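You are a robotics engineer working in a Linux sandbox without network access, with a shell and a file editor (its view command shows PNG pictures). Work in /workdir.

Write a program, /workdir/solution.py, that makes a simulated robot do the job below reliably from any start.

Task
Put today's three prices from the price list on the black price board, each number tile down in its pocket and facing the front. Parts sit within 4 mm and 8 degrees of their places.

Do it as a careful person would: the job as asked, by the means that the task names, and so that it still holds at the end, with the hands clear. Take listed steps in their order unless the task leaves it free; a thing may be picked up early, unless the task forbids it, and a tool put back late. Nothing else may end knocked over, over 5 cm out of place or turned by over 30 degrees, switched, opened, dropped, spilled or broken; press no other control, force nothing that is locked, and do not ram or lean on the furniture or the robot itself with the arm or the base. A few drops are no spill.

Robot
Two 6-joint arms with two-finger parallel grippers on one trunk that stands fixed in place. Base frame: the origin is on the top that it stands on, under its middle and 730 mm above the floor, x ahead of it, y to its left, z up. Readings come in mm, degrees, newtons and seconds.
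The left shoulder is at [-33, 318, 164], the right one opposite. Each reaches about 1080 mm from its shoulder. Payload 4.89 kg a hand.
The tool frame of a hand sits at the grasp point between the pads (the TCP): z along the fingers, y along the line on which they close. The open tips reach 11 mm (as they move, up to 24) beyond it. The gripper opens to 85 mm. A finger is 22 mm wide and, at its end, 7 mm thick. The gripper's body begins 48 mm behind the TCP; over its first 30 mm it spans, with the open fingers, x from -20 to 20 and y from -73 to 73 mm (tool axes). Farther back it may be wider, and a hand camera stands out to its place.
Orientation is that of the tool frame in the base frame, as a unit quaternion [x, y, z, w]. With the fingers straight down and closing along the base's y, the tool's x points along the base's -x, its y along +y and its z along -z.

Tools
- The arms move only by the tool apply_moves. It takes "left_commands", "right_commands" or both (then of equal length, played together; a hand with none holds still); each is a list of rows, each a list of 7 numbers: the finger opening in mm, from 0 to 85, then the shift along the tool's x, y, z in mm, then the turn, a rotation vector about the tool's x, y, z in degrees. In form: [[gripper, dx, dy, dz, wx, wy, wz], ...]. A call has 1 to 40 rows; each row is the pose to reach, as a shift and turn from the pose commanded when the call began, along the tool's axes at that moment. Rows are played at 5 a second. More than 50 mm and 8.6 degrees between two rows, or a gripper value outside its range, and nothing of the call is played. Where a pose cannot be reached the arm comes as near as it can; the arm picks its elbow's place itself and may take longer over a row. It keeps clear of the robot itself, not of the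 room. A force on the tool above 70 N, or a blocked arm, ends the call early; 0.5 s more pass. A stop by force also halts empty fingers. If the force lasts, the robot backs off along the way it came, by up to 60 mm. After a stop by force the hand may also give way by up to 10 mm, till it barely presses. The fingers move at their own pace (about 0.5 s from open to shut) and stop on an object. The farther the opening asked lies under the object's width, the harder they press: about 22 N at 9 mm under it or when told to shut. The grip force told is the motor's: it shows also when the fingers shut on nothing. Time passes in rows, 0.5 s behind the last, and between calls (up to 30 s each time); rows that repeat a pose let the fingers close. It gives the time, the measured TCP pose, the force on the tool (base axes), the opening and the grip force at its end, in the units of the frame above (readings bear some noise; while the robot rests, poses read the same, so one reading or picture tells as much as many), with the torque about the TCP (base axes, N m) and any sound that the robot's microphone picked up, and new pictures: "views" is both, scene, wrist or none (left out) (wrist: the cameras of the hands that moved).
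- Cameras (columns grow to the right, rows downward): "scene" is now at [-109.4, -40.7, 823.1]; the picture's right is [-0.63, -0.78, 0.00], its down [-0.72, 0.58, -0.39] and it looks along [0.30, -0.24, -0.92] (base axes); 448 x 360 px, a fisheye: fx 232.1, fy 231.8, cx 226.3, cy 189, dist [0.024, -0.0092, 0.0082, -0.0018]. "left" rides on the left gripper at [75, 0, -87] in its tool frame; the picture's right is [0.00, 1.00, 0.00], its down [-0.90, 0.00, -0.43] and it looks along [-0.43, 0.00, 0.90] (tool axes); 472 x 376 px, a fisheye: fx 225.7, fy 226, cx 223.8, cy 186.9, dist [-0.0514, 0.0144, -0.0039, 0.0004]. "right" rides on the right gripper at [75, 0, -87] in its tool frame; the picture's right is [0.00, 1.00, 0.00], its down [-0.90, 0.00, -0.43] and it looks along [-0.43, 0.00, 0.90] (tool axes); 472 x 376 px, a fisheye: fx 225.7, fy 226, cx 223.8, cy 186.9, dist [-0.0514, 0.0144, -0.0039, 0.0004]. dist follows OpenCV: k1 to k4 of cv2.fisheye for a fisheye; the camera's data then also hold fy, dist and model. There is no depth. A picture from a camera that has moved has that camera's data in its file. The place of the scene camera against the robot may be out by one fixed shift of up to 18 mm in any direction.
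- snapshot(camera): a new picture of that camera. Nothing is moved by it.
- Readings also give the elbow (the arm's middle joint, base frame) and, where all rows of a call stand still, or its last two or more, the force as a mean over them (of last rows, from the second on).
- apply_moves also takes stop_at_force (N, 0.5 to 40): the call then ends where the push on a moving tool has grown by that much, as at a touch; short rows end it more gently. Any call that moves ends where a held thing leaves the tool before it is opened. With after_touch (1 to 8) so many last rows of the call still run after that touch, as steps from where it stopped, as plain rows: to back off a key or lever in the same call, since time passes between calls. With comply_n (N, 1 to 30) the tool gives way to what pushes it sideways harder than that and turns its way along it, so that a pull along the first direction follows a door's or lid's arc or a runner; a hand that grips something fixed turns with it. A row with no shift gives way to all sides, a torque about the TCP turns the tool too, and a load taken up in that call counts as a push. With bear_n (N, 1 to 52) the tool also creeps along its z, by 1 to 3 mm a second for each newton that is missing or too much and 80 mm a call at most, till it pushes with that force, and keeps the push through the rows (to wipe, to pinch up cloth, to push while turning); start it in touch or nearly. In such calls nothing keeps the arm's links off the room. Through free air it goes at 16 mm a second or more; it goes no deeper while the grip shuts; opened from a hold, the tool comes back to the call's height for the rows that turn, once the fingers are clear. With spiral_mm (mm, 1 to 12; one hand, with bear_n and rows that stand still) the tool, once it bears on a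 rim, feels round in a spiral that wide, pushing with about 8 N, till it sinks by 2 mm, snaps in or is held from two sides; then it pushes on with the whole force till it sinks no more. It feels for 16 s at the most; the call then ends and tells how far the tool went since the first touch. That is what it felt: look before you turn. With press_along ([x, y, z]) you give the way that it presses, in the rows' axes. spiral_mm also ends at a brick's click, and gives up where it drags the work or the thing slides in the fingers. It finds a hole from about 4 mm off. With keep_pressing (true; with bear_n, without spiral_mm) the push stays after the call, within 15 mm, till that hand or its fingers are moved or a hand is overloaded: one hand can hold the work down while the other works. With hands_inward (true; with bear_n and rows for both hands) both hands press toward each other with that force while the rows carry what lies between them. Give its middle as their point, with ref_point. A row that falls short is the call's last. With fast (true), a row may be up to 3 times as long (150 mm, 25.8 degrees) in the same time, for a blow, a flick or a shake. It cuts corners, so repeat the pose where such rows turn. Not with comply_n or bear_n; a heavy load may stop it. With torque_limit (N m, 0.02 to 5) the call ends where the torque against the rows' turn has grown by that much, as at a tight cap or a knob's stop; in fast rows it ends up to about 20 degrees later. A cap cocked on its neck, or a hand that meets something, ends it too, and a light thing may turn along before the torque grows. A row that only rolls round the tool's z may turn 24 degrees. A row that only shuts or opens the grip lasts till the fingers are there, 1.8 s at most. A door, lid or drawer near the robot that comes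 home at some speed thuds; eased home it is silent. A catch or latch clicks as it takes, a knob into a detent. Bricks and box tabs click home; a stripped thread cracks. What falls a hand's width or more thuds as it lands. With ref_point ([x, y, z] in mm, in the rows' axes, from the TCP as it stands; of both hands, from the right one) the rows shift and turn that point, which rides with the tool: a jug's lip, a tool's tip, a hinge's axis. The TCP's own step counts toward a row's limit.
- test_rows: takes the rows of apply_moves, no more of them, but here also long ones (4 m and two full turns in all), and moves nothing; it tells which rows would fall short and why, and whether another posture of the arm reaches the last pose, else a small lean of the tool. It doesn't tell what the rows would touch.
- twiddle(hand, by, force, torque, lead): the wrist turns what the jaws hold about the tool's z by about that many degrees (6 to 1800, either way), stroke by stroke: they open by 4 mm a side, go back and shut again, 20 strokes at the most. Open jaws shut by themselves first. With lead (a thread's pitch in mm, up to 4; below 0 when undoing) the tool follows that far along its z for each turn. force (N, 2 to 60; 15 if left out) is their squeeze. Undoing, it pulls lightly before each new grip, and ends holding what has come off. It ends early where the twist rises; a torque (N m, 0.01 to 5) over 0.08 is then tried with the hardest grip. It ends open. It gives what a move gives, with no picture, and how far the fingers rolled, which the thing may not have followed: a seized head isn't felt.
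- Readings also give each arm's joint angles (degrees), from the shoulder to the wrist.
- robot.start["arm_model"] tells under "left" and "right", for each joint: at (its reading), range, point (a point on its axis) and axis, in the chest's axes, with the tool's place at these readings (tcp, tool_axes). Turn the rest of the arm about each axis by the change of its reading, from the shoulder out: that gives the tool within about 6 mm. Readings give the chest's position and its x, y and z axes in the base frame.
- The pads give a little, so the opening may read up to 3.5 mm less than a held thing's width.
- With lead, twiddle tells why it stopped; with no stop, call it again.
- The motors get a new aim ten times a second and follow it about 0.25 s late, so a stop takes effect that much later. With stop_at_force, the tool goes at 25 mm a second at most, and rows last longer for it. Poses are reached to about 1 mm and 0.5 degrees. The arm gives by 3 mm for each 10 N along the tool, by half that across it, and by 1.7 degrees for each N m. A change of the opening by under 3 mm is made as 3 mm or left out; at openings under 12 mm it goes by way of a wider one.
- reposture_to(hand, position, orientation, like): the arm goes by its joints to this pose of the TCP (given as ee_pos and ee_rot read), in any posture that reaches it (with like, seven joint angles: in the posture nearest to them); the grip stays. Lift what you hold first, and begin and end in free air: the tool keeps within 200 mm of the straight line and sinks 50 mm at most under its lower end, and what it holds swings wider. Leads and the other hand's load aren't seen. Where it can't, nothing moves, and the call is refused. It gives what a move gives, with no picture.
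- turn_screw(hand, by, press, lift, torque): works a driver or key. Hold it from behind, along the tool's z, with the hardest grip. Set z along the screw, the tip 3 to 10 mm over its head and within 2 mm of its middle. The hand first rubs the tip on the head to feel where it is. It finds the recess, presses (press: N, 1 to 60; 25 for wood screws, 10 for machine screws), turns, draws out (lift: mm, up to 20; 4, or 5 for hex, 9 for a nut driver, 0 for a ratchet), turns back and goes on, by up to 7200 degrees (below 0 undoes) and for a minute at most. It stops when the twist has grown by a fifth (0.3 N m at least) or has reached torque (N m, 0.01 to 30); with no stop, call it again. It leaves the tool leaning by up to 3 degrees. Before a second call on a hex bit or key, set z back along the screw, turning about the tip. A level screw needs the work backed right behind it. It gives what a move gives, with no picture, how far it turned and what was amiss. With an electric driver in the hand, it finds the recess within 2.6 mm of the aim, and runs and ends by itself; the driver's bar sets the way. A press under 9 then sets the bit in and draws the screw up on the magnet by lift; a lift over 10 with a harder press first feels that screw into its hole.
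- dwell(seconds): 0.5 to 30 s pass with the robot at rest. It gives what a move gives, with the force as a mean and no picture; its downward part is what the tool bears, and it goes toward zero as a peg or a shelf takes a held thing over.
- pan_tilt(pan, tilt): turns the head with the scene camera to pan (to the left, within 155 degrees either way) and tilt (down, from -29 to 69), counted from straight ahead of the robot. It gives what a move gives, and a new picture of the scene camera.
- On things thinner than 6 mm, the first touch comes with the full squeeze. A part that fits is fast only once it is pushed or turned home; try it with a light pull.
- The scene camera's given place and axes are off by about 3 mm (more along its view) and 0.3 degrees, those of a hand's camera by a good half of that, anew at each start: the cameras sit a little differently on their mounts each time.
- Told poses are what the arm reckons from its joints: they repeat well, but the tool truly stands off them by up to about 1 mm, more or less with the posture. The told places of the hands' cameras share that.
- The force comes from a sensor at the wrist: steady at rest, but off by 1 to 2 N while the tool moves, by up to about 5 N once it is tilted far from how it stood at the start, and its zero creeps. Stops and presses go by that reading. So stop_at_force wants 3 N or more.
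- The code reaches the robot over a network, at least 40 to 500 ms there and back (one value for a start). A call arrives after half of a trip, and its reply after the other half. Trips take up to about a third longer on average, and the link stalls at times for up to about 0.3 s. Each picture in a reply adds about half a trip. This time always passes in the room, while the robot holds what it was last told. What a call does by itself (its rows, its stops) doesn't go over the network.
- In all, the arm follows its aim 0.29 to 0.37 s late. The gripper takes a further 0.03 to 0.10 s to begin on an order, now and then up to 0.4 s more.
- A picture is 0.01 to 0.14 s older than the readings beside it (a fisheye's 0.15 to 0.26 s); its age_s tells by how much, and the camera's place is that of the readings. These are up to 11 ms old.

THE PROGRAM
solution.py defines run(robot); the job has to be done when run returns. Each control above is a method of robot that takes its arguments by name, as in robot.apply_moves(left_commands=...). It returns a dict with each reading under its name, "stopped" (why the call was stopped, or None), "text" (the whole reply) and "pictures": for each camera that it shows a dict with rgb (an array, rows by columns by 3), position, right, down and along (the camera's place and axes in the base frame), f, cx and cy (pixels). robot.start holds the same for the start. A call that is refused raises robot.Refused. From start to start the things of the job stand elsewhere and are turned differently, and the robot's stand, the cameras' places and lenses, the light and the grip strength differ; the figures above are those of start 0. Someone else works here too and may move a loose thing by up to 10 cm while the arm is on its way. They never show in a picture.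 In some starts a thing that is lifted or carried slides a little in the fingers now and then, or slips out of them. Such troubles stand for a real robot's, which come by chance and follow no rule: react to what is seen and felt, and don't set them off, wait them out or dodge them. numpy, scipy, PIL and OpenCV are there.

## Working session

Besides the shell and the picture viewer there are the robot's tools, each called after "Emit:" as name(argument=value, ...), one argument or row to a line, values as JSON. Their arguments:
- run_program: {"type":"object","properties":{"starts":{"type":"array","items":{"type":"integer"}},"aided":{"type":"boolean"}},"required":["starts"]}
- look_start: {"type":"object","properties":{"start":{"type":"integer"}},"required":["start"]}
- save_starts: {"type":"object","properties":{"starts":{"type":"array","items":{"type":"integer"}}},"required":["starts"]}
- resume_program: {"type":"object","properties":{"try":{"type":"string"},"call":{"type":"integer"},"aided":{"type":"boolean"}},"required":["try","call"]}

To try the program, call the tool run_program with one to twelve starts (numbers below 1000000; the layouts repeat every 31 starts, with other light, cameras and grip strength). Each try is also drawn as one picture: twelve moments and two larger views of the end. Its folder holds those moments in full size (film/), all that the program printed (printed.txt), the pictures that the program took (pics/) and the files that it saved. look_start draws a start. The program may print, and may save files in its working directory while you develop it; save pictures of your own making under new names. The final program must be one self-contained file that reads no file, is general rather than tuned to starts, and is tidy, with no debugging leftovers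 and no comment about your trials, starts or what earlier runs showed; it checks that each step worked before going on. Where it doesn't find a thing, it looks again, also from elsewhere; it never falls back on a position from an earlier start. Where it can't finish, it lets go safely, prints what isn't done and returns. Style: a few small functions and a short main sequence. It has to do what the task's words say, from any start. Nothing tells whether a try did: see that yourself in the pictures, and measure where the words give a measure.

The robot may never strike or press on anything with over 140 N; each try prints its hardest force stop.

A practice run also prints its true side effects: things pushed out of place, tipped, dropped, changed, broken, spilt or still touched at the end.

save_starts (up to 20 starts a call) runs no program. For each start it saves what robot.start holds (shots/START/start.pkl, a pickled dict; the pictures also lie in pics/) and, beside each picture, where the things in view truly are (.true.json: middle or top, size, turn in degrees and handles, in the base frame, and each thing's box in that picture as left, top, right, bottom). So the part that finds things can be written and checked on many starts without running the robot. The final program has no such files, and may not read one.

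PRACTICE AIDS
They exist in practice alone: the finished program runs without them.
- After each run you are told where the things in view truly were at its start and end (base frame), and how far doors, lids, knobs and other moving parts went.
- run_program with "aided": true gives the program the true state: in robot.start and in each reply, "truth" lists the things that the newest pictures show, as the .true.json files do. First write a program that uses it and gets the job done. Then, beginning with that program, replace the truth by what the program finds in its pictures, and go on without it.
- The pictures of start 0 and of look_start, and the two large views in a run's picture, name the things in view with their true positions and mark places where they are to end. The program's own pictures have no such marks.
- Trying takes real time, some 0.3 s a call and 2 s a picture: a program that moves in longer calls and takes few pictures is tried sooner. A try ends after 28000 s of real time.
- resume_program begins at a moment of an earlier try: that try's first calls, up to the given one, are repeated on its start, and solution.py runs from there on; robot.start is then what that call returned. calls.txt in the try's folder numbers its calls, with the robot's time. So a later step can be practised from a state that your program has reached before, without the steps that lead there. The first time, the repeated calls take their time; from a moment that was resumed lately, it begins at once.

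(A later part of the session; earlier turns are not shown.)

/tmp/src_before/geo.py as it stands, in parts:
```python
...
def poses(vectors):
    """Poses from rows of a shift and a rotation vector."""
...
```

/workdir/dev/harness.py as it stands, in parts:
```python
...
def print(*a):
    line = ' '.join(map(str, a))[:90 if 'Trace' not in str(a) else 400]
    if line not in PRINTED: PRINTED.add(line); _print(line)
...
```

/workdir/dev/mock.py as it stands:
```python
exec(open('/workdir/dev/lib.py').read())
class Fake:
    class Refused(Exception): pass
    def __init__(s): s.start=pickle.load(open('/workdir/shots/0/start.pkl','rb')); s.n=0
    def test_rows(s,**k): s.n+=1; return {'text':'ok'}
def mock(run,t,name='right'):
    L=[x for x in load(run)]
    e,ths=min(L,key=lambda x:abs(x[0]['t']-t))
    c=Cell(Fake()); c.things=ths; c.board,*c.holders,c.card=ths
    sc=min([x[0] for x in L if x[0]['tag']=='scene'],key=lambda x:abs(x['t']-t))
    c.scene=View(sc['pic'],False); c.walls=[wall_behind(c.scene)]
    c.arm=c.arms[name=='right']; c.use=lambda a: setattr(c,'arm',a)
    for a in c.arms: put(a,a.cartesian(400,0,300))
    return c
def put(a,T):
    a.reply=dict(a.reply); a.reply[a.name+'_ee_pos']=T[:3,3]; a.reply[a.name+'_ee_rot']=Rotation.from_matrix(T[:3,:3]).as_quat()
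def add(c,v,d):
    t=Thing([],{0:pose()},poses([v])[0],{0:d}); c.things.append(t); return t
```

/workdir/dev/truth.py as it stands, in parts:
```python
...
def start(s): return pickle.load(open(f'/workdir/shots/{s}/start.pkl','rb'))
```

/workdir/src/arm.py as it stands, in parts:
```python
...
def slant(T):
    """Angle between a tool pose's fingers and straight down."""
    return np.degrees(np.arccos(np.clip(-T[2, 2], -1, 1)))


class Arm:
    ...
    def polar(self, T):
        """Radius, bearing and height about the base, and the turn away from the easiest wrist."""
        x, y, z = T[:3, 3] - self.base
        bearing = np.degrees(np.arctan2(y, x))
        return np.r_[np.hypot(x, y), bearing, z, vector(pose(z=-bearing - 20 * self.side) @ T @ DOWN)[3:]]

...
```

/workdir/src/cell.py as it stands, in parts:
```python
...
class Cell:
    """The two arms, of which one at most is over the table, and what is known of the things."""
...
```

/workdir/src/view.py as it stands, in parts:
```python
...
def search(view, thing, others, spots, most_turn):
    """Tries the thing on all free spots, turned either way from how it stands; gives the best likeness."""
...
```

View /workdir/runs/024_start272/film.png

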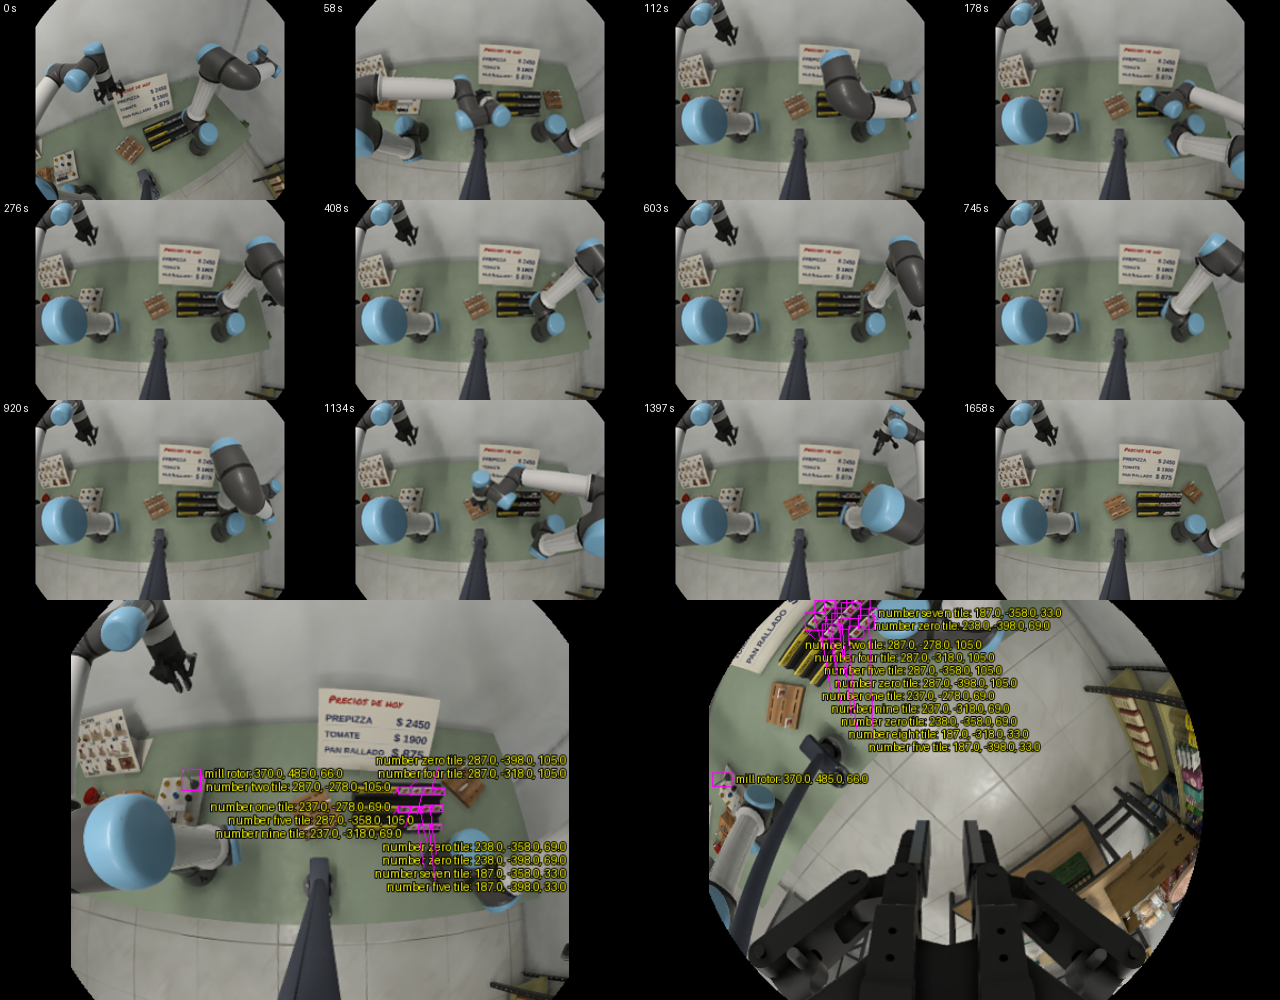

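```bash
cd /workdir && python - <<'E'
import glob,re,numpy as np
from scipy.spatial.transform import Rotation as R
for f in sorted(glob.glob('runs/02[0-4]*/notes.txt')):
    if '267' in f: continue
    for l in open(f):
        if 'SHORT' in l:
            a,b=[np.array(eval(x)) for x in re.findall(r'\[.*?\]',l)[:2]]
            d=b[:3]-a[:3]; ang=np.degrees((R.from_rotvec(a[3:],degrees=True).inv()*R.from_rotvec(b[3:],degrees=True)).magnitude())
            if np.linalg.norm(d)>7 or ang>4: print(f[5:17],l.split('/')[0],l.split()[2],a[:3].round(),d.round(),round(ang),l.split('] ')[-1].strip()[:28])
E
```

```text
021_start174 915 right [160.  37. 183.] [ -0.   0. -37.] 0 4.0 stopped in row 3 (right 
021_start174 1073 right [159.  70. 183.] [ -0.  -0. -36.] 0 4.0 stopped in row 3 (right 
021_start180 527 right [ 387. -510.  117.] [  0.   0. -40.] 0 4.0 stopped in row 3 (right 
021_start183 667 right [271.  85. 100.] [  0.  -0. -41.] 0 3.9 stopped in row 3 (right 
022_start196 927 right [ 195. -502.  119.] [ 1. -5. -6.] 3 4.8 None
022_start196 928 right [ 195. -502.  119.] [ 1. -5. -6.] 3 4.8 None
022_start196 930 right [ 195. -502.  119.] [ 1. -5. -6.] 3 4.8 None
022_start196 931 right [ 195. -502.  119.] [ 1. -5. -6.] 3 4.8 None
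022_start196 932 right [ 195. -502.  119.] [ 1. -5. -6.] 3 4.8 None
022_start196 933 right [ 195. -502.  119.] [ 1. -5. -6.] 3 4.8 None
022_start196 936 right [ 255. -692.  112.] [-1.  6. -3.] 3 4.8 None
022_start205 149 left [ 166. -312.  144.] [-0. -1.  7.] 0 17.7 None
022_start205 150 left [ 166. -312.  144.] [-0. -1.  7.] 0 17.7 None
022_start205 151 left [ 166. -312.  144.] [-0. -1.  7.] 0 17.7 None
022_start205 152 left [ 166. -312.  144.] [-0. -1.  7.] 0 17.7 None
022_start205 153 left [ 166. -312.  144.] [-0. -1.  7.] 0 17.7 None
022_start205 154 left [ 166. -312.  144.] [-0. -1.  7.] 0 17.7 None
022_start210 816 right [ 109. -246.  112.] [  2. -15. -24.] 0 3.8 None
022_start215 2249 right [ 185. -462.  126.] [  2.  -0. -64.] 0 32.0 None
023_start217 302 right [ 180. -386.  119.] [  0.   1. -67.] 1 32.0 None
023_start227 388 right [ 194. -500.  119.] [-1. -2. -9.] 2 5.2 None
023_start227 388 right [ 194. -500.  119.] [-1. -2. -9.] 2 5.2 None
023_start227 389 right [ 194. -500.  119.] [-1. -2. -9.] 2 5.2 None
023_start227 390 right [ 194. -500.  119.] [-1. -2. -8.] 2 5.2 None
023_start227 391 right [ 194. -500.  119.] [-1. -2. -8.] 2 5.2 None
023_start227 392 right [ 194. -500.  119.] [-1. -2. -8.] 2 5.2 None
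023_start228 1094 right [ 45. 117.  99.] [ -0.  -0. -37.] 0 4.1 stopped in row 3 (right 
024_start258 1056 right [ 195. -501.  119.] [ 1. -4. -7.] 2 4.7 None
024_start258 1058 right [ 195. -501.  119.] [ 1. -4. -7.] 2 4.7 None
024_start258 1059 right [ 195. -501.  119.] [ 0. -5. -7.] 2 4.7 None
024_start258 1060 right [ 195. -501.  119.] [ 0. -5. -7.] 2 4.7 None
024_start258 1062 right [ 195. -501.  119.] [ 0. -5. -7.] 2 4.7 None
024_start258 1063 right [ 195. -501.  119.] [ 0. -5. -7.] 2 4.7 None
024_start272 1313 left [ 286. -398.  159.] [ 0. -3.  8.] 1 4.8 None
024_start272 1328 left [ 287. -416.  192.] [ -0.   8. -42.] 0 18.0 None
024_start272 1336 left [ 287. -412.  179.] [ -1.   4. -21.] 0 18.0 None
024_start272 1338 left [ 286. -412.  188.] [ -1.   5. -20.] 0 18.0 None
024_start272 1340 left [ 285. -410.  198.] [ -1.   5. -21.] 1 18.0 None
024_start272 1427 right [ 398. -432.  133.] [-146. -235.    0.] 118 18.0 stopped in row 3 (right
024_start272 1428 right [ 271. -431.  164.] [ -13. -223.  -29.] 26 18.0 stopped in row 3 (right
024_start272 1440 right [ 298. -552.   90.] [ -39. -101.   44.] 49 63.6 stopped in row 2 (right
```

```bash
cd /workdir && python - <<'E'
import glob,json,pickle,cv2,numpy as np,re
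seen={}
for f in sorted(glob.glob('runs/0[12]*/notes.txt')):
    n=int(re.search(r'start(\d+)',f)[1])%31
    c=[l for l in open(f) if ' calib ' in l]
    if c: seen[n]=eval(re.findall(r'\[.*?\]',c[-1])[1])[:2]
for n,(x,y) in sorted(seen.items()):
    r=[round(np.hypot(x+50*k-2.5-60,max(abs(y+420)-16,0))) for k in (1,2)]
    print(n,round(x),round(y),r,end=' | ')
E
ls pics view 2>/dev/null | head; ls start0/pics
```

```text
0 237 -248 [273, 315] | 1 238 -248 [274, 317] | 2 236 -348 [230, 279] | 3 238 -348 [232, 281] | 4 138 -248 [200, 235] | 5 236 -347 [231, 280] | 6 236 -348 [231, 280] | 7 238 -248 [274, 317] | 8 237 -249 [273, 315] | 9 237 -248 [274, 316] | 10 237 -347 [232, 280] | 11 88 -198 [219, 241] | 12 236 -349 [231, 279] | 13 187 -299 [204, 248] | 14 237 -247 [274, 316] | 15 238 -249 [273, 316] | 16 238 -248 [274, 316] | 17 237 -348 [231, 280] | 18 237 -298 [248, 294] | 19 86 -197 [219, 241] | 20 237 -348 [231, 280] | 21 237 -249 [273, 316] | 22 238 -349 [232, 281] | 23 237 -298 [248, 294] | 24 186 -398 [174, 224] | 25 237 -348 [231, 280] | 26 238 -299 [248, 294] | 27 236 -147 [341, 376] | 28 237 -249 [273, 315] | 29 237 -348 [231, 280] | 30 237 -349 [231, 280] | pics:

view:
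a.png
b.png
c.png
m.png
000_left.json
000_left.png
000_right.json
000_right.png
000_scene.json
000_scene.png
```

```bash
cd /workdir && cat > dev/y7.py <<'E'
exec(open('/workdir/dev/mock.py').read())
c=Cell(Fake()); a=c.arms[1]
for v in ([302.5,-250,160.7,30.3,171,-7.3],[302.4,-248.6,169.5,155.7,28.2,-21.7],[332.9,-186.4,315.8,26.6,170.9,-7.6],[329.5,-188.4,305.1,153.3,37.6,-21.4],[377.9,-64.3,580.2,149.8,49.3,-20.7]):
    T=poses([v])[0]; print(a.polar(T).round(), round(slant(T)))
E
python dev/y7.py; sed -n 355,372p runs/024_start267/calls.txt; ls runs/024_start267/pics | grep -v json | xargs | cut -c1-900
```

```text
[296.  35. 161.  -6.  -6. -35.] 8
[ 297.   35.  170.  -27.  -27. -171.] 26
[359.  41. 316.  -6.  -6. -38.] 9
[ 355.   41.  305.  -28.  -27. -169.] 26
[ 477.   48.  580.  -29.  -25. -168.] 26
355 365.1 s apply_moves
356 368.5 s apply_moves
357 371.4 s apply_moves
358 373.5 s apply_moves
359 373.6 s test_rows
360 375.5 s apply_moves
361 375.6 s snapshot
362 375.8 s test_rows
363 378.8 s apply_moves
364 378.9 s snapshot
365 379.1 s test_rows
366 380.6 s apply_moves
367 385.3 s apply_moves
368 387.0 s apply_moves
369 388.1 s apply_moves
370 388.2 s test_rows
371 388.3 s test_rows
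372 388.4 s test_rows
000_left.png 000_right.png 000_scene.png 009_scene.png 015_left.png 018_left.png 022_left.png 026_left.png 048_left.png 060_left.png 064_left.png 075_right.png 078_right.png 082_right.png 085_right.png 114_right.png 136_right.png 147_right.png 172_left.png 179_left.png 183_left.png 198_right.png 211_scene.png 219_right.png 222_right.png 227_right.png 232_right.png 243_right.png 264_right.png 276_right.png 279_right.png 282_right.png 306_scene.png 313_right.png 317_right.png 322_right.png 325_right.png 340_right.png 343_right.png 346_right.png 364_right.png 397_right.png 400_right.png
```

```bash
cd /workdir && grep -h "pocket left.* to " runs/0[12]*/notes.txt | sed 's/.* to //' | tr -d '[],' | awk '{r=sqrt(($1-60)^2+($2-420)^2); if (r>790) print int(r/5)*5, $1,$2,$3}' | sort -n | awk '{k=int($2/10+.5)*10" "int($3/10-.5)*10" "$4; c[k]++; r[k]=$1} END{for(k in c) print r[k],k,c[k]}' | sort -n; for d in 022_start210 024_start272 $(ls runs | grep -E "start(24|117)$"); do echo == $d; grep -A7 "pocket left.* to \[2[38][5-9].0, -39" runs/$d/notes.txt | cut -c1-150 | grep -v "fit "; done
```

```text
800 290 -350 69.0 3
815 340 -350 105.0 5
825 190 -400 33.0 1
845 290 -400 105.0 2
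== 022_start210
== 024_start272
1238/128 plan 0 holder pocket left tests 3 w 5.0 slant 0 area 550 lift 1 to [286.0, -399.0, 105.0]
1249/129   feel [-0.25, 0.53, 0.31] 29.9 None
1253/129 MISHAP [280.0, 83.0, 117.0]
1257/137 REVIEW [[186.1, -398.0, -0.3], [252.6, 17.1, 27.7], [370.3, -582.0, 40.4], [496.9, -207.5, -4.4]]
1257/137 NEW_WHITE None
1283/145 FIT_TILE 84 5 [280.0, 83.0, 33.0] [280.0, 83.0, 32.0] [0.0, 0.0, 1.0] 462
1283/145   TRUE {('zero', 280.0, 82.0, 32.0, -62.0, 0)}
--
1293/145 plan 0 tile pocket left tests 3 w 5.0 slant 0 area 550 lift 1 to [286.0, -399.0, 105.0]
1302/146   feel [-0.45, -0.17, 0.11] 29.9 None
1313/146   SHORT left [286.1, -398.5, 159.0, 127.6, 127.0, -0.0] [286.5, -401.1, 167.4, 127.3, 126.3, -0.2] 4.8 None
1314/146   SHORT left [286.1, -398.5, 159.0, 127.6, 127.0, -0.0] [285.6, -397.5, 154.2, -127.7, -126.7, -0.2] 4.8 None
1317/146   feel [0.76, 0.53, 26.61] 4.8 stopped in row 4 (le
1324/146   bear 4 [0.2, -7.8, -31.2] 4.8 stopped in row 5 (left hand): it sank an
1328/146   SHORT left [287.0, -416.1, 191.6, -123.1, -122.7, -9.1] [286.7, -408.0, 149.4, -123.4, -122.9, -8.6] 18.0 None
1336/148   SHORT left [286.7, -412.1, 179.1, -123.4, -122.9, -8.6] [285.9, -407.6, 158.4, -123.7, -123.1, -8.4] 18.0 None
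== 013_start24
== 015_start24
== 016_start117
```

```bash
cd /workdir && ls && cat build.sh && wc -l src/* && cat src/geo.py src/arm.py
```

```text
build.sh
dev
pics
runs
shots
solution.py
src
start0
view
#!/bin/sh
# usage: build.sh [extra dev files]
cd /workdir && cat src/geo.py src/things.py src/view.py src/read.py src/arm.py src/cell.py src/loose.py src/plan.py src/job.py "$@" > solution.py && python -c "import solution" && wc -l solution.py
  164 src/arm.py
  197 src/cell.py
  110 src/geo.py
  244 src/job.py
  161 src/loose.py
  141 src/plan.py
   55 src/read.py
   34 src/things.py
  147 src/view.py
 1253 total
"""Sets the prices of the price list on the price board, tile by tile.

Lengths are in mm and angles in degrees. Poses are 4 x 4 matrices.
A thing's x points to its back, its y to its left and its z up.
"""
from contextlib import suppress
from functools import cache, partial
from itertools import chain, islice, pairwise, product

import cv2
import numpy as np
from numpy.linalg import inv, norm
from scipy.ndimage import gaussian_filter, uniform_filter
from scipy.spatial.transform import Rotation


class Unfinished(Exception):
    """The job cannot be carried on."""


class Mishap(Exception):
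    """A step went wrong. If a tile is astray, the argument is a pose near which it was last."""


# ---------------------------------------------------------------- geometry

GREEN, WOOD, WHITE, BLACK, YELLOW, PRINT = range(6)
UP = np.array([0., 0., 1.])


def pose(at=(0, 0, 0), **turns):
    """A shift, followed by turns about the named axes."""
    T = np.eye(4)
    T[:3, 3] = at
    for axis, angle in turns.items():
        T[:3, :3] = T[:3, :3] @ Rotation.from_euler(axis, angle, degrees=True).as_matrix()
    return T


def poses(vectors):
    """Poses from rows of a shift and a rotation vector."""
    vectors = np.array(vectors, float)
    T = np.tile(np.eye(4), (len(vectors), 1, 1))
    T[:, :3, 3] = vectors[:, :3]
    T[:, :3, :3] = Rotation.from_rotvec(vectors[:, 3:], degrees=True).as_matrix()
    return T


def vector(T):
    return np.r_[T[:3, 3], Rotation.from_matrix(T[:3, :3]).as_rotvec(degrees=True)]


def apart(A, B):
    """How far two poses lie apart, with a degree counted as a millimetre."""
    return norm(vector(inv(A) @ B))


def raised(T, rise):
    return pose(rise * UP) @ T


def apply(T, points):
    return points @ T[..., :3, :3].swapaxes(-1, -2) + T[..., None, :3, 3]


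def grid(*axes):
    return np.stack(np.meshgrid(*axes, indexing='ij'), -1).reshape(-1, len(axes))


def box(centre, size, paint=BLACK, **turns):
    return pose(centre, **turns), np.array(size) / 2, paint


def surface(boxes, spacing):
    """Points all over the boxes."""
    points = []
    for T, half, _ in boxes:
        unit = grid(*[np.linspace(-1, 1, int(2 * h / spacing) + 2) for h in half])
        points.append(apply(T, unit[abs(unit).max(1) == 1] * half))
    return np.concatenate(points)


def cast(boxes, eye, rays):
    """How far each ray goes till it meets a box or the table, and the paint there."""
    depth = eye[2] / np.maximum(-rays[:, 2], 1e-3)
    paint = np.full(len(rays), GREEN)
    for T, half, colour in boxes:
        to = T[:3, 3] - eye
        near = np.flatnonzero(rays @ to > (np.sqrt(to @ to - half @ half) if to @ to > half @ half else -np.inf))
        along = rays[near] @ T[:3, :3] + 1e-9
        middle, spread = to @ T[:3, :3] / along, half / abs(along)
        enter, leave = (middle - spread).max(1), (middle + spread).min(1)
        hit = (0 < enter) & (enter < leave) & (enter < depth[near])
        depth[near[hit]], paint[near[hit]] = enter[hit], colour
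    return depth, paint


def distance(boxes, points):
    """Distance of each point from the nearest box; zero inside one."""
    least, columns = np.full(len(points), np.inf), np.ascontiguousarray(points.T)
    for T, half, _ in boxes:
        out = abs(T[:3, :3].T @ (columns - T[:3, 3:])) - half[:, None]
        least = np.minimum(least, (np.maximum(out, 0) ** 2).sum(0))
    return np.sqrt(least)


def room(boxes, points):
    """The least room between the points and the boxes or the table."""
    points = points.reshape(-1, 3)
    return min(distance(boxes, points).min(), points[:, 2].min())


# ---------------------------------------------------------------- an arm

DOWN = pose(y=180)
HOVER = 70
TRAVEL_GAP = 12
NARROW = 18


def reach_of_tips(opening):
    return 24 - 13 * (opening / 85) ** 2.7


@cache
def hand_shape(opening):
    """Points on the fingers, the linkage, the body and the camera, in the tool frame."""
    tip, gap = reach_of_tips(opening), opening / 2
    fingers = [box((0, side * (gap + thick / 2), tip - back), (22, thick, long))
               for side in (-1, 1) for thick, back, long in ((7, 2.5, 5), (14, 22, 34))]
    links = [part for side in (-1, 1) for part in (
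        box((0, side * (gap + 18), tip - 46), (34, 36, 18)), box((0, side * (gap / 2 + 32), -40), (42, 54, 18)))]
    body = [box((0, 0, -64), (48, 150, 36)), box((20, 0, -102), (156, 92, 50))]
    return np.r_[surface(fingers, 7), surface(links, 13), surface(body, 18)]


def backed(T, way):
    return T @ pose(-way * UP)


def coming(T):
    """Poses that the tool passes as it comes to T along its fingers."""
    return [backed(T, way) for way in (0, 20, 45, HOVER)]


def slant(T):
    """Angle between a tool pose's fingers and straight down."""
    return np.degrees(np.arccos(np.clip(-T[2, 2], -1, 1)))


class Arm:
    """One arm. It moves on arcs round its base, with the wrist's roll kept within its range."""

    def __init__(self, robot, name):
        self.robot, self.name, self.reply = robot, name, robot.start
        self.opening, self.holding = NARROW, False
        self.base = np.array(robot.start['arm_model'][name]['point'][0]) * (1, 1, 0)
        self.side = np.sign(self.base[1])
        self.first_tool, self.first_camera = self.tool(), Camera(robot.start['pictures'][name])
        self.mount = apply(inv(self.first_tool), self.first_camera.eye[None])[0]
        self.camera_error = np.zeros(3)

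    def reading(self, key):
        return self.reply[f'{self.name}_{key}']

    def tool(self):
        T = pose(self.reading('ee_pos'))
        T[:3, :3] = Rotation.from_quat(self.reading('ee_rot')).as_matrix()
        return T

    def polar(self, T):
        """Radius, bearing and height about the base, and the turn away from the easiest wrist."""
        x, y, z = T[:3, 3] - self.base
        bearing = np.degrees(np.arctan2(y, x))
        return np.r_[np.hypot(x, y), bearing, z, vector(pose(z=-bearing - 20 * self.side) @ T @ DOWN)[3:]]

    def cartesian(self, radius, bearing, height, *turn):
        upright = pose(self.base, z=bearing) @ pose((radius, 0, height), z=20 * self.side)
        return upright @ poses([(0, 0, 0, *(turn or (0, 0, 0)))])[0] @ DOWN

    def path(self, stops, step=40):
        """Poses from the first stop through the others, at most a step and 8 degrees apart."""
        path = []
        for a, b in pairwise(map(self.polar, stops)):
            d = b - a
            length = norm([d[0], np.radians(d[1]) * max(a[0], b[0]), d[2]])
            count = int(max(length / step, (abs(d[1]) + norm(d[3:])) / 8)) + 1
            path += [self.cartesian(*(a + d * k / count)) for k in range(1, count + 1)]
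        return path

    def wrist(self, T):
        """The middles of balls, 55 mm in radius, that hold the wrist's joints with the tool at T."""
        centre, offset = backed(T, 242)[:3, 3], -134 * self.side
        x, y, _ = centre - self.base
        heading = np.arctan2(y, x) - np.arcsin(np.clip(offset / np.hypot(x, y), -1, 1))
        across = np.array([-np.sin(heading), np.cos(heading), 0])
        inward = np.cross(across, T[:3, 2])
        row = centre + 100 * inward / norm(inward) - np.outer((0, .5, 1, 1.3), offset * across)
        return np.r_[row, [centre, centre + 75 * T[:3, 2]]]

    def room(self, boxes, path, shape):
        """The least room that a shape in the tool frame and the wrist have along the poses."""
        return min(room(boxes, apply(np.array(path), shape)), room(boxes, np.array([*map(self.wrist, path)])) - 55)

    def aloft(self, T):
        radius, bearing, height, _, _, roll = self.polar(T)
        return self.cartesian(max(radius, 380), bearing, max(height, 380), 0, 0, roll)

    def route(self, boxes, shape, start, goal, before=(), after=(), floor=0):
        """Stops on a way that is clear and within reach, as are the stops before and after it, or None."""
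        gap = max(min(TRAVEL_GAP, self.room(boxes, [start, goal], shape)) - 1, 0)
        ends = ([raised(T, max(floor + height - T[2, 3], 0)) for T in (start, goal)] for height in range(90, 400, 40))
        clear = (pair for pair in ends if self.room(boxes, self.path([start, *pair, goal], 20), shape) > gap)
        lowest = next(clear, None)
        for pair in [lowest] * bool(lowest) + [[self.aloft(start), self.aloft(goal)]]:
            if (self.room(boxes, self.path([start, *pair, goal], 20), shape) > gap
                    and self.reaches([*before, *pair, goal, *after])):
                return [*pair, goal]
        return None

    def rows(self, path):
        """The commands for the poses, with turns that run on past 180 degrees."""
        rows = [vector(inv(self.tool()) @ T) for T in path]
        for last, row in pairwise(rows):
            if norm(row[3:] - last[3:]) > 180:
                row[3:] *= 1 - 360 / norm(row[3:])
        return {f'{self.name}_commands': [[self.opening, *row.tolist()] for row in rows]}

    def reaches(self, stops):
        legs = [self.path(leg) for leg in pairwise([self.tool(), *stops])]
        every = sum(map(len, legs)) // (40 - len(legs)) + 1
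        rows = [T for leg in legs for T in leg[::-every][::-1]]
        try:
            return 'short' not in self.robot.test_rows(**self.rows(rows))['text']
        except self.robot.Refused:
            return False

    def play(self, path, **options):
        """Plays the poses in one call; tells whether it ran to its end. What is held must stay in the fingers."""
        self.reply = self.robot.apply_moves(**self.rows(path), **options)
        if self.holding and self.reading('opening') < self.opening + 2:
            self.opening, self.holding = max(self.opening, NARROW), False
            raise Mishap(self.tool())
        return not self.reply['stopped']

    def move(self, *stops, step=40):
        """Goes from stop to stop; tells whether it arrived."""
        for stop in stops:
            for _ in range(6):
                if apart(self.tool(), stop) < 4:
                    break
                path = self.path([self.tool(), stop], step)[:18]
                if not self.play(path + path[-1:] * 2) or apart(self.tool(), path[-1]) > 15:
                    return False
            else:
                return False
        return True

    def feel(self, goal, step):
        """Goes slowly toward the goal till it touches something; gives the way that is left."""
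        self.play(self.path([self.tool(), goal], step), stop_at_force=4)
        return norm((self.tool() - goal)[:3, 3])

    def grip(self, opening, holding=False):
        self.opening, self.holding = opening, holding
        self.reply = self.robot.apply_moves(**self.rows([self.tool()] * 4))

    def sees(self, T, points):
        """Whether the hand's camera would have all the points in view with the tool at T."""
        return self.first_camera.project(apply(self.first_tool @ inv(T), points))[2].all()

    def view(self):
        picture = self.robot.snapshot(camera=self.name)['pictures'][self.name]
        return View({**picture, 'position': picture['position'] + self.tool()[:3, :3] @ self.camera_error})
```

```bash
cd /workdir && cat src/things.py src/cell.py src/job.py
```

```text
# ---------------------------------------------------------------- the things

TILE = np.array([5., 32., 50.])
TILE_POINTS = surface([box((0, 0, 0), TILE)], 8)
POCKETS = {(row, k): pose((50 * row, 40 * k, 33 + 36 * row))
           for row, count in enumerate((3, 4, 4)) for k in range(count)}
SLOTS = {(row, k): pose((55 * row, 45 * k, 32)) for row in (-1, 0, 1) for k in (-1, 0, 1)}
BOARD = [part for row in range(3) for part in (
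    box((12.5 + 50 * row, 129, 10 + 18 * row), (50, 310, 20 + 36 * row)),
    box((50 * row, 212.5, 38 + 36 * row), (5, 133, 36), YELLOW))]
BOARD += [part for T in POCKETS.values() for part in (
    box(T[:3, 3] - 13 * UP, (13, 39.5, .2), WHITE), box(T[:3, 3] - 13 * UP, (7.5, 34, .3)))]
LETTERING = box((-12.5, 129, 10), (1, 250, 14), WHITE)
HOLDER = [box((0, 0, 9), (150, 144, 18), WOOD)]
CARD = [box((0, 0, 134), (3, 420, 300), WHITE, y=27), box((-7, 0, 120), (4, 380, 150), PRINT, y=27),
        box((96, 0, 133), (3, 420, 272), WHITE, y=-12), box((28, 0, 1), (192, 420, 2), WHITE)]
PRICE_COLUMN = pose((-4.5, -125, 125), y=27)


class Thing:
    """Boxes at a pose, with places for tiles. digits holds the tiles that stand there: None till one is read."""

    def __init__(self, parts, places, T, digits=()):
        self.parts, self.places, self.T, self.digits = parts, places, T, dict(digits)
        self.reviewed = self.drawn = False

    def place(self, key):
        return self.T @ self.places[key]

    def boxes(self, without=None):
        tiles = [(self.places[key], TILE / 2, WHITE) for key in self.digits if key != without]
        return [(self.T @ T, half, paint) for T, half, paint in self.parts + tiles]


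# ---------------------------------------------------------------- the robot among the things

SPOTS = grid(np.arange(0, 680, 15.), np.arange(-720, 450, 15.), [0.])
FRONT_VIEWS = [(away, azimuth, 48) for away in (210, 280) for azimuth in (0, -30, 30, -55, 55)]


class Cell:
    """The two arms, of which one at most is over the table, and what is known of the things."""

    def __init__(self, robot):
        self.robot, self.things, self.walls, self.arm = robot, [], [], None
        self.arms, self.drags_left = [Arm(robot, 'left'), Arm(robot, 'right')], 10

    def boxes(self, without=None):
        return self.walls + [part for thing in self.things if thing is not without for part in thing.boxes()]

    def sources(self, digit):
        """The things and places to take a digit from: loose tiles first, unread ones last."""
        options = [(thing, key) for thing in self.things if thing is not self.board
                   for key, shown in thing.digits.items() if shown in (digit, None)]
        return sorted(options, key=lambda pair: (pair[0] in self.holders, pair[0].digits[pair[1]] is None, pair[1]))

    def remoteness(self, digit):
        base = (self.arm or self.arms[0]).base
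        return [norm(thing.T[:3, 3] - base) * (thing in self.holders) for thing, _ in self.sources(digit)]

    def forget(self, thing, key):
        del thing.digits[key]
        if not thing.parts:
            self.things.remove(thing)

    def go(self, goal, load=None):
        """Takes the working hand to the goal, by a higher way if it is stopped. load is its shape with a tile."""
        arm = self.arm
        shape = hand_shape(arm.opening) if load is None else load
        for floor in (0, 120, 240):
            stops = arm.route(self.boxes(), shape, arm.tool(), goal, floor=floor)
            if stops and arm.move(*stops):
                return
            arm.move(backed(arm.tool(), 30), step=15)
        raise Unfinished(f'the {arm.name} arm finds no free way')

    def use(self, arm):
        """Swings the working arm out of the way and this one, if any, in."""
        if arm is self.arm:
            return
        if self.arm:
            self.go(self.arm.cartesian(380, -10, 450) if self.arm.side > 0 else self.arm.cartesian(290, 10, 560))
        for swinging, place in ((self.arm, (270, 157, 600)), (arm, (290, 10, 560))):
            if swinging and swinging.side < 0 and not swinging.move(swinging.cartesian(*place)):
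                raise Unfinished('the right arm is blocked')
        self.arm = arm

    def arms_for(self, point):
        """Brings in the arms that may reach the point one after the other, the likelier first."""
        for arm in sorted(self.arms, key=lambda arm: norm(point - arm.base) - 250 * (arm is self.arm)):
            if norm(point - arm.base) < 900:
                self.use(arm)
                yield arm

    def view_from(self, options):
        """A view from the first of a few tool poses that the working arm can take and leave again, or None."""
        arm, boxes, shape = self.arm, self.boxes(), hand_shape(self.arm.opening)
        for T in islice((T for T in options if arm.room(boxes, [T], shape) > 2 * TRAVEL_GAP), 4):
            stops = arm.route(boxes, shape, arm.tool(), T, after=[arm.aloft(T)])
            if stops:
                return arm.view() if arm.move(*stops) else None
        return None

    def look(self, points, eye):
        """A view of the points from the eye's place, or None."""
        arm = self.arm
        x, y, _ = points.mean(0) - eye
        aimed, now = pose(eye, z=np.degrees(np.arctan2(y, x))), arm.polar(arm.tool())
        options = [aimed @ pose(y=-tilt, z=turn) @ DOWN @ pose(-arm.mount)
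                   for tilt in (0, 25, 50) for turn in range(0, 360, 45)]
        options = [T for T in options if arm.sees(T, points)]
        return self.view_from(sorted(options, key=lambda T: 2 * slant(T) + norm((arm.polar(T) - now)[3:])))

    def views(self, T, points, angles):
        """Views of the points from round about them: each by distance, azimuth from T's front and elevation."""
        middle = points.mean(0)
        for _ in self.arms_for(middle):
            for away, azimuth, elevation in angles:
                view = self.look(points, middle - away * (T @ pose(z=azimuth, y=elevation))[:3, 0])
                if view:
                    yield view

    def refit(self, view, thing):
        """Corrects the thing's pose by the view; tells whether the view shows it well enough for that."""
        before, others = thing.T, self.boxes(thing)
        if (fit(view, thing, others) < .6 or apart(before, thing.T) > 45
                or thing in self.holders and stray_wood(view, thing, others) > .15):
            thing.T = before
            return False
        thing.reviewed = False
        return True

    def calibrate(self, arm):
        """Looks down on the pockets with the wrist rolled four ways, to place both them and the hand's camera."""
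        self.use(arm)
        board, middle = self.board, pose((50, 60, 0))
        options = [board.T @ middle @ pose(190 * UP, z=roll) @ DOWN @ pose((-40, 0, 0)) for roll in range(0, 360, 90)]
        arm.camera_error = np.zeros(3)
        shots = [(T, view) for T in sorted(options, key=lambda T: arm.polar(T)[5])
                 if (view := self.view_from([T])) and self.refit(view, board)]
        if not shots:
            raise Unfinished(f'the {arm.name} hand cannot see the pockets')
        found, rise = [], np.median([seeming_rise(view, board, self.boxes(board)) for _, view in shots])
        for _, view in shots:
            view.eye -= rise * UP
            self.refit(view, board)
            found.append(vector(board.T @ middle))
        equations = [np.c_[np.eye(2), -T[:2, :2]] for T, _ in shots] + [.3 * np.eye(4)[2:]]
        x, y, *error = np.linalg.lstsq(np.vstack(equations), np.r_[np.array(found)[:, :2].ravel(), 0, 0])[0]
        arm.camera_error, board.T = np.r_[error, rise], pose((x, y, 0), z=np.median(found, 0)[5]) @ inv(middle)

    def overview(self, pan=0):
        self.use(None)
        return View(self.robot.pan_tilt(pan=pan, tilt=66)['pictures']['scene'], on_hand=False)

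    def survey(self):
        """Finds the board, the tile holders and the price list from above."""
        for self.arm in self.arms:
            self.use(None)
        for pan in (0, -20, 20):
            self.scene, self.things = self.overview(pan), []
            self.walls = [wall_behind(self.scene)]
            for parts, places, least in ((BOARD, POCKETS, .45), *[(HOLDER, SLOTS, .45)] * 2, (CARD, {}, .6)):
                thing = Thing(parts, places, pose((300, -130, 0)), dict.fromkeys(places if parts is HOLDER else ()))
                if search(self.scene, thing, self.boxes(), SPOTS, 60) > least:
                    self.things.append(thing)
            if len(self.things) == 4:
                self.board, *self.holders, self.card = self.things
                self.first_scene = self.scene
                return
        raise Unfinished('the board, the two tile holders and the price list were not all found')

    def review(self):
        """Looks from above again and follows what has been moved. A shift that most things share is the camera's."""
        self.scene = self.overview()
        twins = {thing: Thing(thing.parts, {}, thing.T) for thing in (self.board, *self.holders, self.card)}
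        for thing, twin in twins.items():
            fit(self.scene, twin, self.boxes(thing))
        error = np.median([(thing.T - twin.T)[:3, 3] for thing, twin in twins.items()], 0)
        for view in (self.scene, self.first_scene):
            view.eye = view.camera['position'] + error
        for thing in (*self.holders, self.card):
            others, twin = self.boxes(thing), Thing(thing.parts, {}, thing.T)
            to_beat = max(likeness(self.scene, twin, others, 4000)(thing.T[None])[0] + .05, .45)
            near = SPOTS[norm(SPOTS - thing.T[:3, 3], axis=1) < 160]
            if search(self.scene, twin, others, near, 30) > to_beat and apart(twin.T, thing.T) > 20:
                thing.T = twin.T
            thing.reviewed = True

    def read_prices(self):
        """The digit that each pocket is to show."""
        for _ in range(3):
            points = apply(self.card.T @ PRICE_COLUMN, grid([0], [-80, 90], [-95, 90]))
            for view in islice(self.views(self.card.T, points, list(product((260, 330), (0, -20, 20), (47, 62)))), 4):
                self.refit(view, self.card)
                digits = read_list(view, self.card)
                if digits.keys() == POCKETS.keys() and None not in digits.values():
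                    return digits
            self.review()
        raise Unfinished('the price list could not be read')

    def read_tiles(self, thing, keys):
        """Notes the digit at each of these places, or that it is empty; tells whether it saw the thing."""
        seen, unread, upper = False, set(keys), grid(range(-4, 5, 2), (-9, 0, 9), (15, 20, 25))
        points = np.concatenate([apply(thing.place(key), grid([0], [-16, 16], [0, 25])) for key in keys])
        for view in islice(self.views(thing.T, points, FRONT_VIEWS), 5):
            if thing is not self.board and not self.refit(view, thing):
                continue
            seen = True
            for key in list(unread):
                digit = read_tile(view, thing.place(key), 2.5 if thing is self.board else 4.5)
                if digit is not None:
                    thing.digits[key] = digit
                elif sum(view.shows(apply(thing.place(key), upper), paint).mean() for paint in (WOOD, GREEN)) > .8:
                    thing.digits.pop(key, None)
                else:
                    continue
                unread.remove(key)
            if not unread:
                break
        return seen

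    def read_holder(self, holder):
        keys = [key for key in SLOTS if distance(self.boxes(holder), holder.place(key)[None, :3, 3])[0] > 0]
        for _ in range(3):
            if self.read_tiles(holder, keys):
                return
            self.review()
        raise Unfinished('a tile holder could not be seen from near by')


# ---------------------------------------------------------------- handling tiles

STUCK = -1


def leave(cell, grasp):
    """Opens the fingers and draws the hand back."""
    cell.arm.grip(grasp.opening)
    cell.arm.move(backed(cell.arm.tool(), HOVER), step=15)


def take_hold(cell, thing, key, grasp):
    """Looks at the tile from just above it, feels down, with the fingers wide if there is room, and shuts them."""
    arm = cell.arm
    arm.opening = grasp.opening
    cell.go(backed(thing.place(key) @ grasp.T, HOVER))
    if thing.parts and not cell.refit(arm.view(), thing) and not thing.reviewed:
        raise Mishap
    goal = thing.place(key) @ grasp.T
    cell.forget(thing, key)
    narrow, wide = (arm.room(cell.boxes(), [goal, backed(goal, 35)], hand_shape(opening))
                    for opening in (grasp.opening, grasp.opening + 12))
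    arm.opening += 12 if wide >= min(narrow, 3) else 0
    if arm.move(backed(goal, 38)) and arm.feel(goal, 4) < 5:
        arm.grip(max(grasp.width - 10, 0), holding=True)
    if abs(arm.reading('opening') - grasp.width) > 4:
        leave(cell, grasp)
        raise Mishap(goal)


def pick(cell, thing, key, grasp, lift):
    take_hold(cell, thing, key, grasp)
    cell.arm.move(*[thing.place(key) @ T for T in lift], step=12)


def insert(cell, grasp, pocket):
    """Feels the held tile down into the pocket and lets go; tells whether it went in."""
    arm, goal = cell.arm, cell.board.place(pocket) @ grasp.T
    for spiral in (4, 8):
        cell.go(raised(goal, HOVER), grasp.load)
        arm.move(raised(goal, 30), step=15)
        touch = arm.feel(raised(goal, -2), 2) - 2
        arm.play([arm.tool()] * 5, bear_n=8, press_along=(-arm.tool()[2, :3]).tolist(),
                 **({'spiral_mm': spiral} if touch > 2.5 else {}))
        left = (arm.tool() - goal)[2, 3]
        if left < 8 or touch - left > 10:
            leave(cell, grasp)
            cell.board.digits[pocket] = None
            return True
        arm.move(raised(arm.tool(), HOVER - left), step=12)
    return False


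def set_down(cell, grasp, target, digit):
    """Feels the held tile down onto the table, lets go and looks how it has come to rest."""
    goal = target @ grasp.T
    cell.go(raised(goal, HOVER), grasp.load)
    cell.arm.move(raised(goal, 22), step=15)
    cell.arm.feel(raised(goal, -12), 2)
    leave(cell, grasp)
    find_tile(cell, target, digit)


def put_aside(cell, grasp, digit):
    """Sets the held tile down anywhere on the bare table."""
    for stances in STANCES:
        for target in islice(table_targets(cell, stances, cell.arm.tool()[:3, 3], grasp), 10):
            if can_put(cell.arm, cell.boxes(), [cell.arm.tool()], grasp, target):
                return set_down(cell, grasp, target, digit)
    raise Unfinished('there is no place to set a tile down')


def draw_out(cell, holder):
    """Draws a holder that stands too near an arm's base a little way out, by one of its tiles."""
    base = min((arm.base for arm in cell.arms), key=lambda base: norm(holder.T[:3, 3] - base))
    away = (holder.T[:3, 3] - base) / norm(holder.T[:3, 3] - base)
    shifts = [pose(40 * pose(z=turn)[:3, :3] @ away) for turn in (0, 25, -25, 50, -50)]
    outline = surface(holder.boxes(), 10)
    shift = next((T for T in shifts if distance(cell.boxes(holder), apply(T, outline)).min() > 5), None)
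    for arm in cell.arms_for(holder.T[:3, 3]) if shift is not None and not holder.drawn else ():
        for key in sorted(holder.digits, key=norm):
            tile, boxes = holder.place(key), cell.boxes(holder) + holder.boxes(key)
            for grasp in grasps(arm, boxes, [tile], [0])[:4]:
                if grasp.room(arm, cell.boxes(holder), shift @ tile) > 3 and way_out(arm, boxes, tile, grasp):
                    digit = holder.digits[key]
                    take_hold(cell, holder, key, grasp)
                    arm.feel(shift @ arm.tool(), 3)
                    holder.digits[key] = digit
                    holder.T, holder.drawn = arm.tool() @ inv(holder.places[key] @ grasp.T), True
                    return leave(cell, grasp)
    raise Unfinished('a tile is out of reach')


def drag(cell, tile):
    """Presses the fingertips on a loose tile and drags it toward free space; tells whether it could."""
    plan = plan_drag(cell, tile)
    if plan:
        arm, (touch, shift) = cell.arm, plan
        arm.grip(FINGERTIPS)
        cell.go(backed(touch, HOVER))
        arm.move(backed(touch, 38))
        arm.feel(backed(touch, -8), 3)
        arm.play(arm.path([arm.tool(), shift @ arm.tool()], 4), bear_n=6, press_along=(-arm.tool()[2, :3]).tolist())
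        cell.things.remove(tile)
        cell.drags_left -= 1
        arm.move(backed(arm.tool(), HOVER), step=15)
        find_tile(cell, shift @ tile.T)
    return bool(plan)


def advance(cell, pocket, digit):
    """Moves the tile for a pocket one step on: into the pocket if it can, else into a better stance on the table."""
    if not cell.sources(digit):
        raise Unfinished(f'there is no tile with a {digit}')
    thing, key = cell.sources(digit)[0]
    tile, shown = thing.place(key), thing.digits[key]
    ready = shown == digit and upright(tile)
    if ready and (plan := plan_move(cell, thing, key, cell.board.place(pocket))):
        pick(cell, thing, key, *plan[:2])
        return insert(cell, plan[0], pocket) or put_aside(cell, plan[0], digit)
    near = BETWEEN_ARMS if ready and thing not in cell.holders else tile[:3, 3]
    for stances in STANCES:
        if plan := plan_move(cell, thing, key, aside=partial(table_targets, cell, stances, near)):
            pick(cell, thing, key, *plan[:2])
            return set_down(cell, plan[0], plan[2], shown)
    if thing in cell.holders:
        draw_out(cell, thing)
    elif not (cell.drags_left and drag(cell, thing)):
        thing.digits[key] = STUCK


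def let_go(cell):
    """Lowers a tile that is still held onto what lies below it, and opens the fingers."""
    arm = cell.arm
    if arm and arm.holding:
        with suppress(Mishap):
            while arm.feel(raised(arm.tool(), -80), 4) < 2:
                pass
        arm.grip(max(arm.reading('opening') + 13, NARROW))
        arm.move(backed(arm.tool(), HOVER), step=15)
        return True
    return False


def fill(cell, pocket, digit):
    """Brings a tile with the digit into the pocket, and follows what slips or is moved on the way."""
    for _ in range(16):
        if pocket in cell.board.digits:
            return
        try:
            advance(cell, pocket, digit)
        except Mishap as mishap:
            if mishap.args:
                find_tile(cell, *mishap.args, astray=True)
            else:
                cell.review()
    raise Unfinished(f'a {digit} would not go into its pocket')


# ---------------------------------------------------------------- the job

def attempt(cell, step, *arguments):
    """Runs a step. If it cannot be finished, says why and frees the hand, so that other steps may go on."""
    try:
        step(cell, *arguments)
    except Unfinished as reason:
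        print('Setback:', reason)
        if let_go(cell):
            attempt(cell, find_tile, cell.arm.tool())


def take_stock(cell):
    """Places the pockets for each hand and reads the holders."""
    for arm, holder in zip(cell.arms, sorted(cell.holders, key=lambda holder: -holder.T[1, 3])):
        attempt(cell, Cell.calibrate, arm)
        attempt(cell, Cell.read_holder, holder)


def find_strays(cell):
    """Looks again at the tiles that are lying about, and for others that got away."""
    for tile in [thing for thing in cell.things if not thing.parts]:
        cell.things.remove(tile)
        attempt(cell, find_tile, tile.T)
    for _ in range(3):
        if (spot := new_white(cell)) is None:
            return
        find_tile(cell, pose(spot))


def check(cell, price):
    """Reads the tiles of one price afresh; one that does not show right, down in its pocket, counts as loose."""
    board = cell.board
    filled = [pocket for pocket in price if pocket in board.digits]
    if filled:
        board.digits.update(dict.fromkeys(filled))
        cell.read_tiles(board, filled)
    for pocket in filled:
        if board.digits.get(pocket) != price[pocket]:
            board.digits.pop(pocket, None)
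            attempt(cell, find_tile, board.place(pocket))


def set_price(cell, price):
    """Fills the empty pockets of one row and checks them, twice if need be."""
    for _ in range(2):
        empty = [pocket for pocket in price if pocket not in cell.board.digits]
        for pocket in sorted(empty, key=lambda pocket: cell.remoteness(price[pocket])):
            attempt(cell, fill, pocket, price[pocket])
        if empty:
            attempt(cell, check, price)


def fill_board(cell, digits):
    """Sets the three prices, the front one first, and checks them all again; gives the pockets that are not right."""
    prices = [{pocket: digits[pocket] for pocket in digits if pocket[0] == row} for row in range(3)]
    for step, price in product((set_price, check), prices):
        attempt(cell, step, price)
    return [pocket for pocket in digits if cell.board.digits.get(pocket) != digits[pocket]]


def set_prices(cell):
    cell.survey()
    take_stock(cell)
    digits = cell.read_prices()
    wrong = fill_board(cell, digits)
    for _ in range(2):
        if wrong:
            attempt(cell, find_strays)
            take_stock(cell)
            wrong = fill_board(cell, digits)
    if wrong:
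        raise Unfinished(f'these pockets (row from the front, place from the right) are not right: {wrong}')


def run(robot):
    cell = Cell(robot)
    try:
        set_prices(cell)
    except (Unfinished, robot.Refused) as reason:
        print('The prices are not all set:', reason)
        let_go(cell)
    attempt(cell, Cell.use, None)
```

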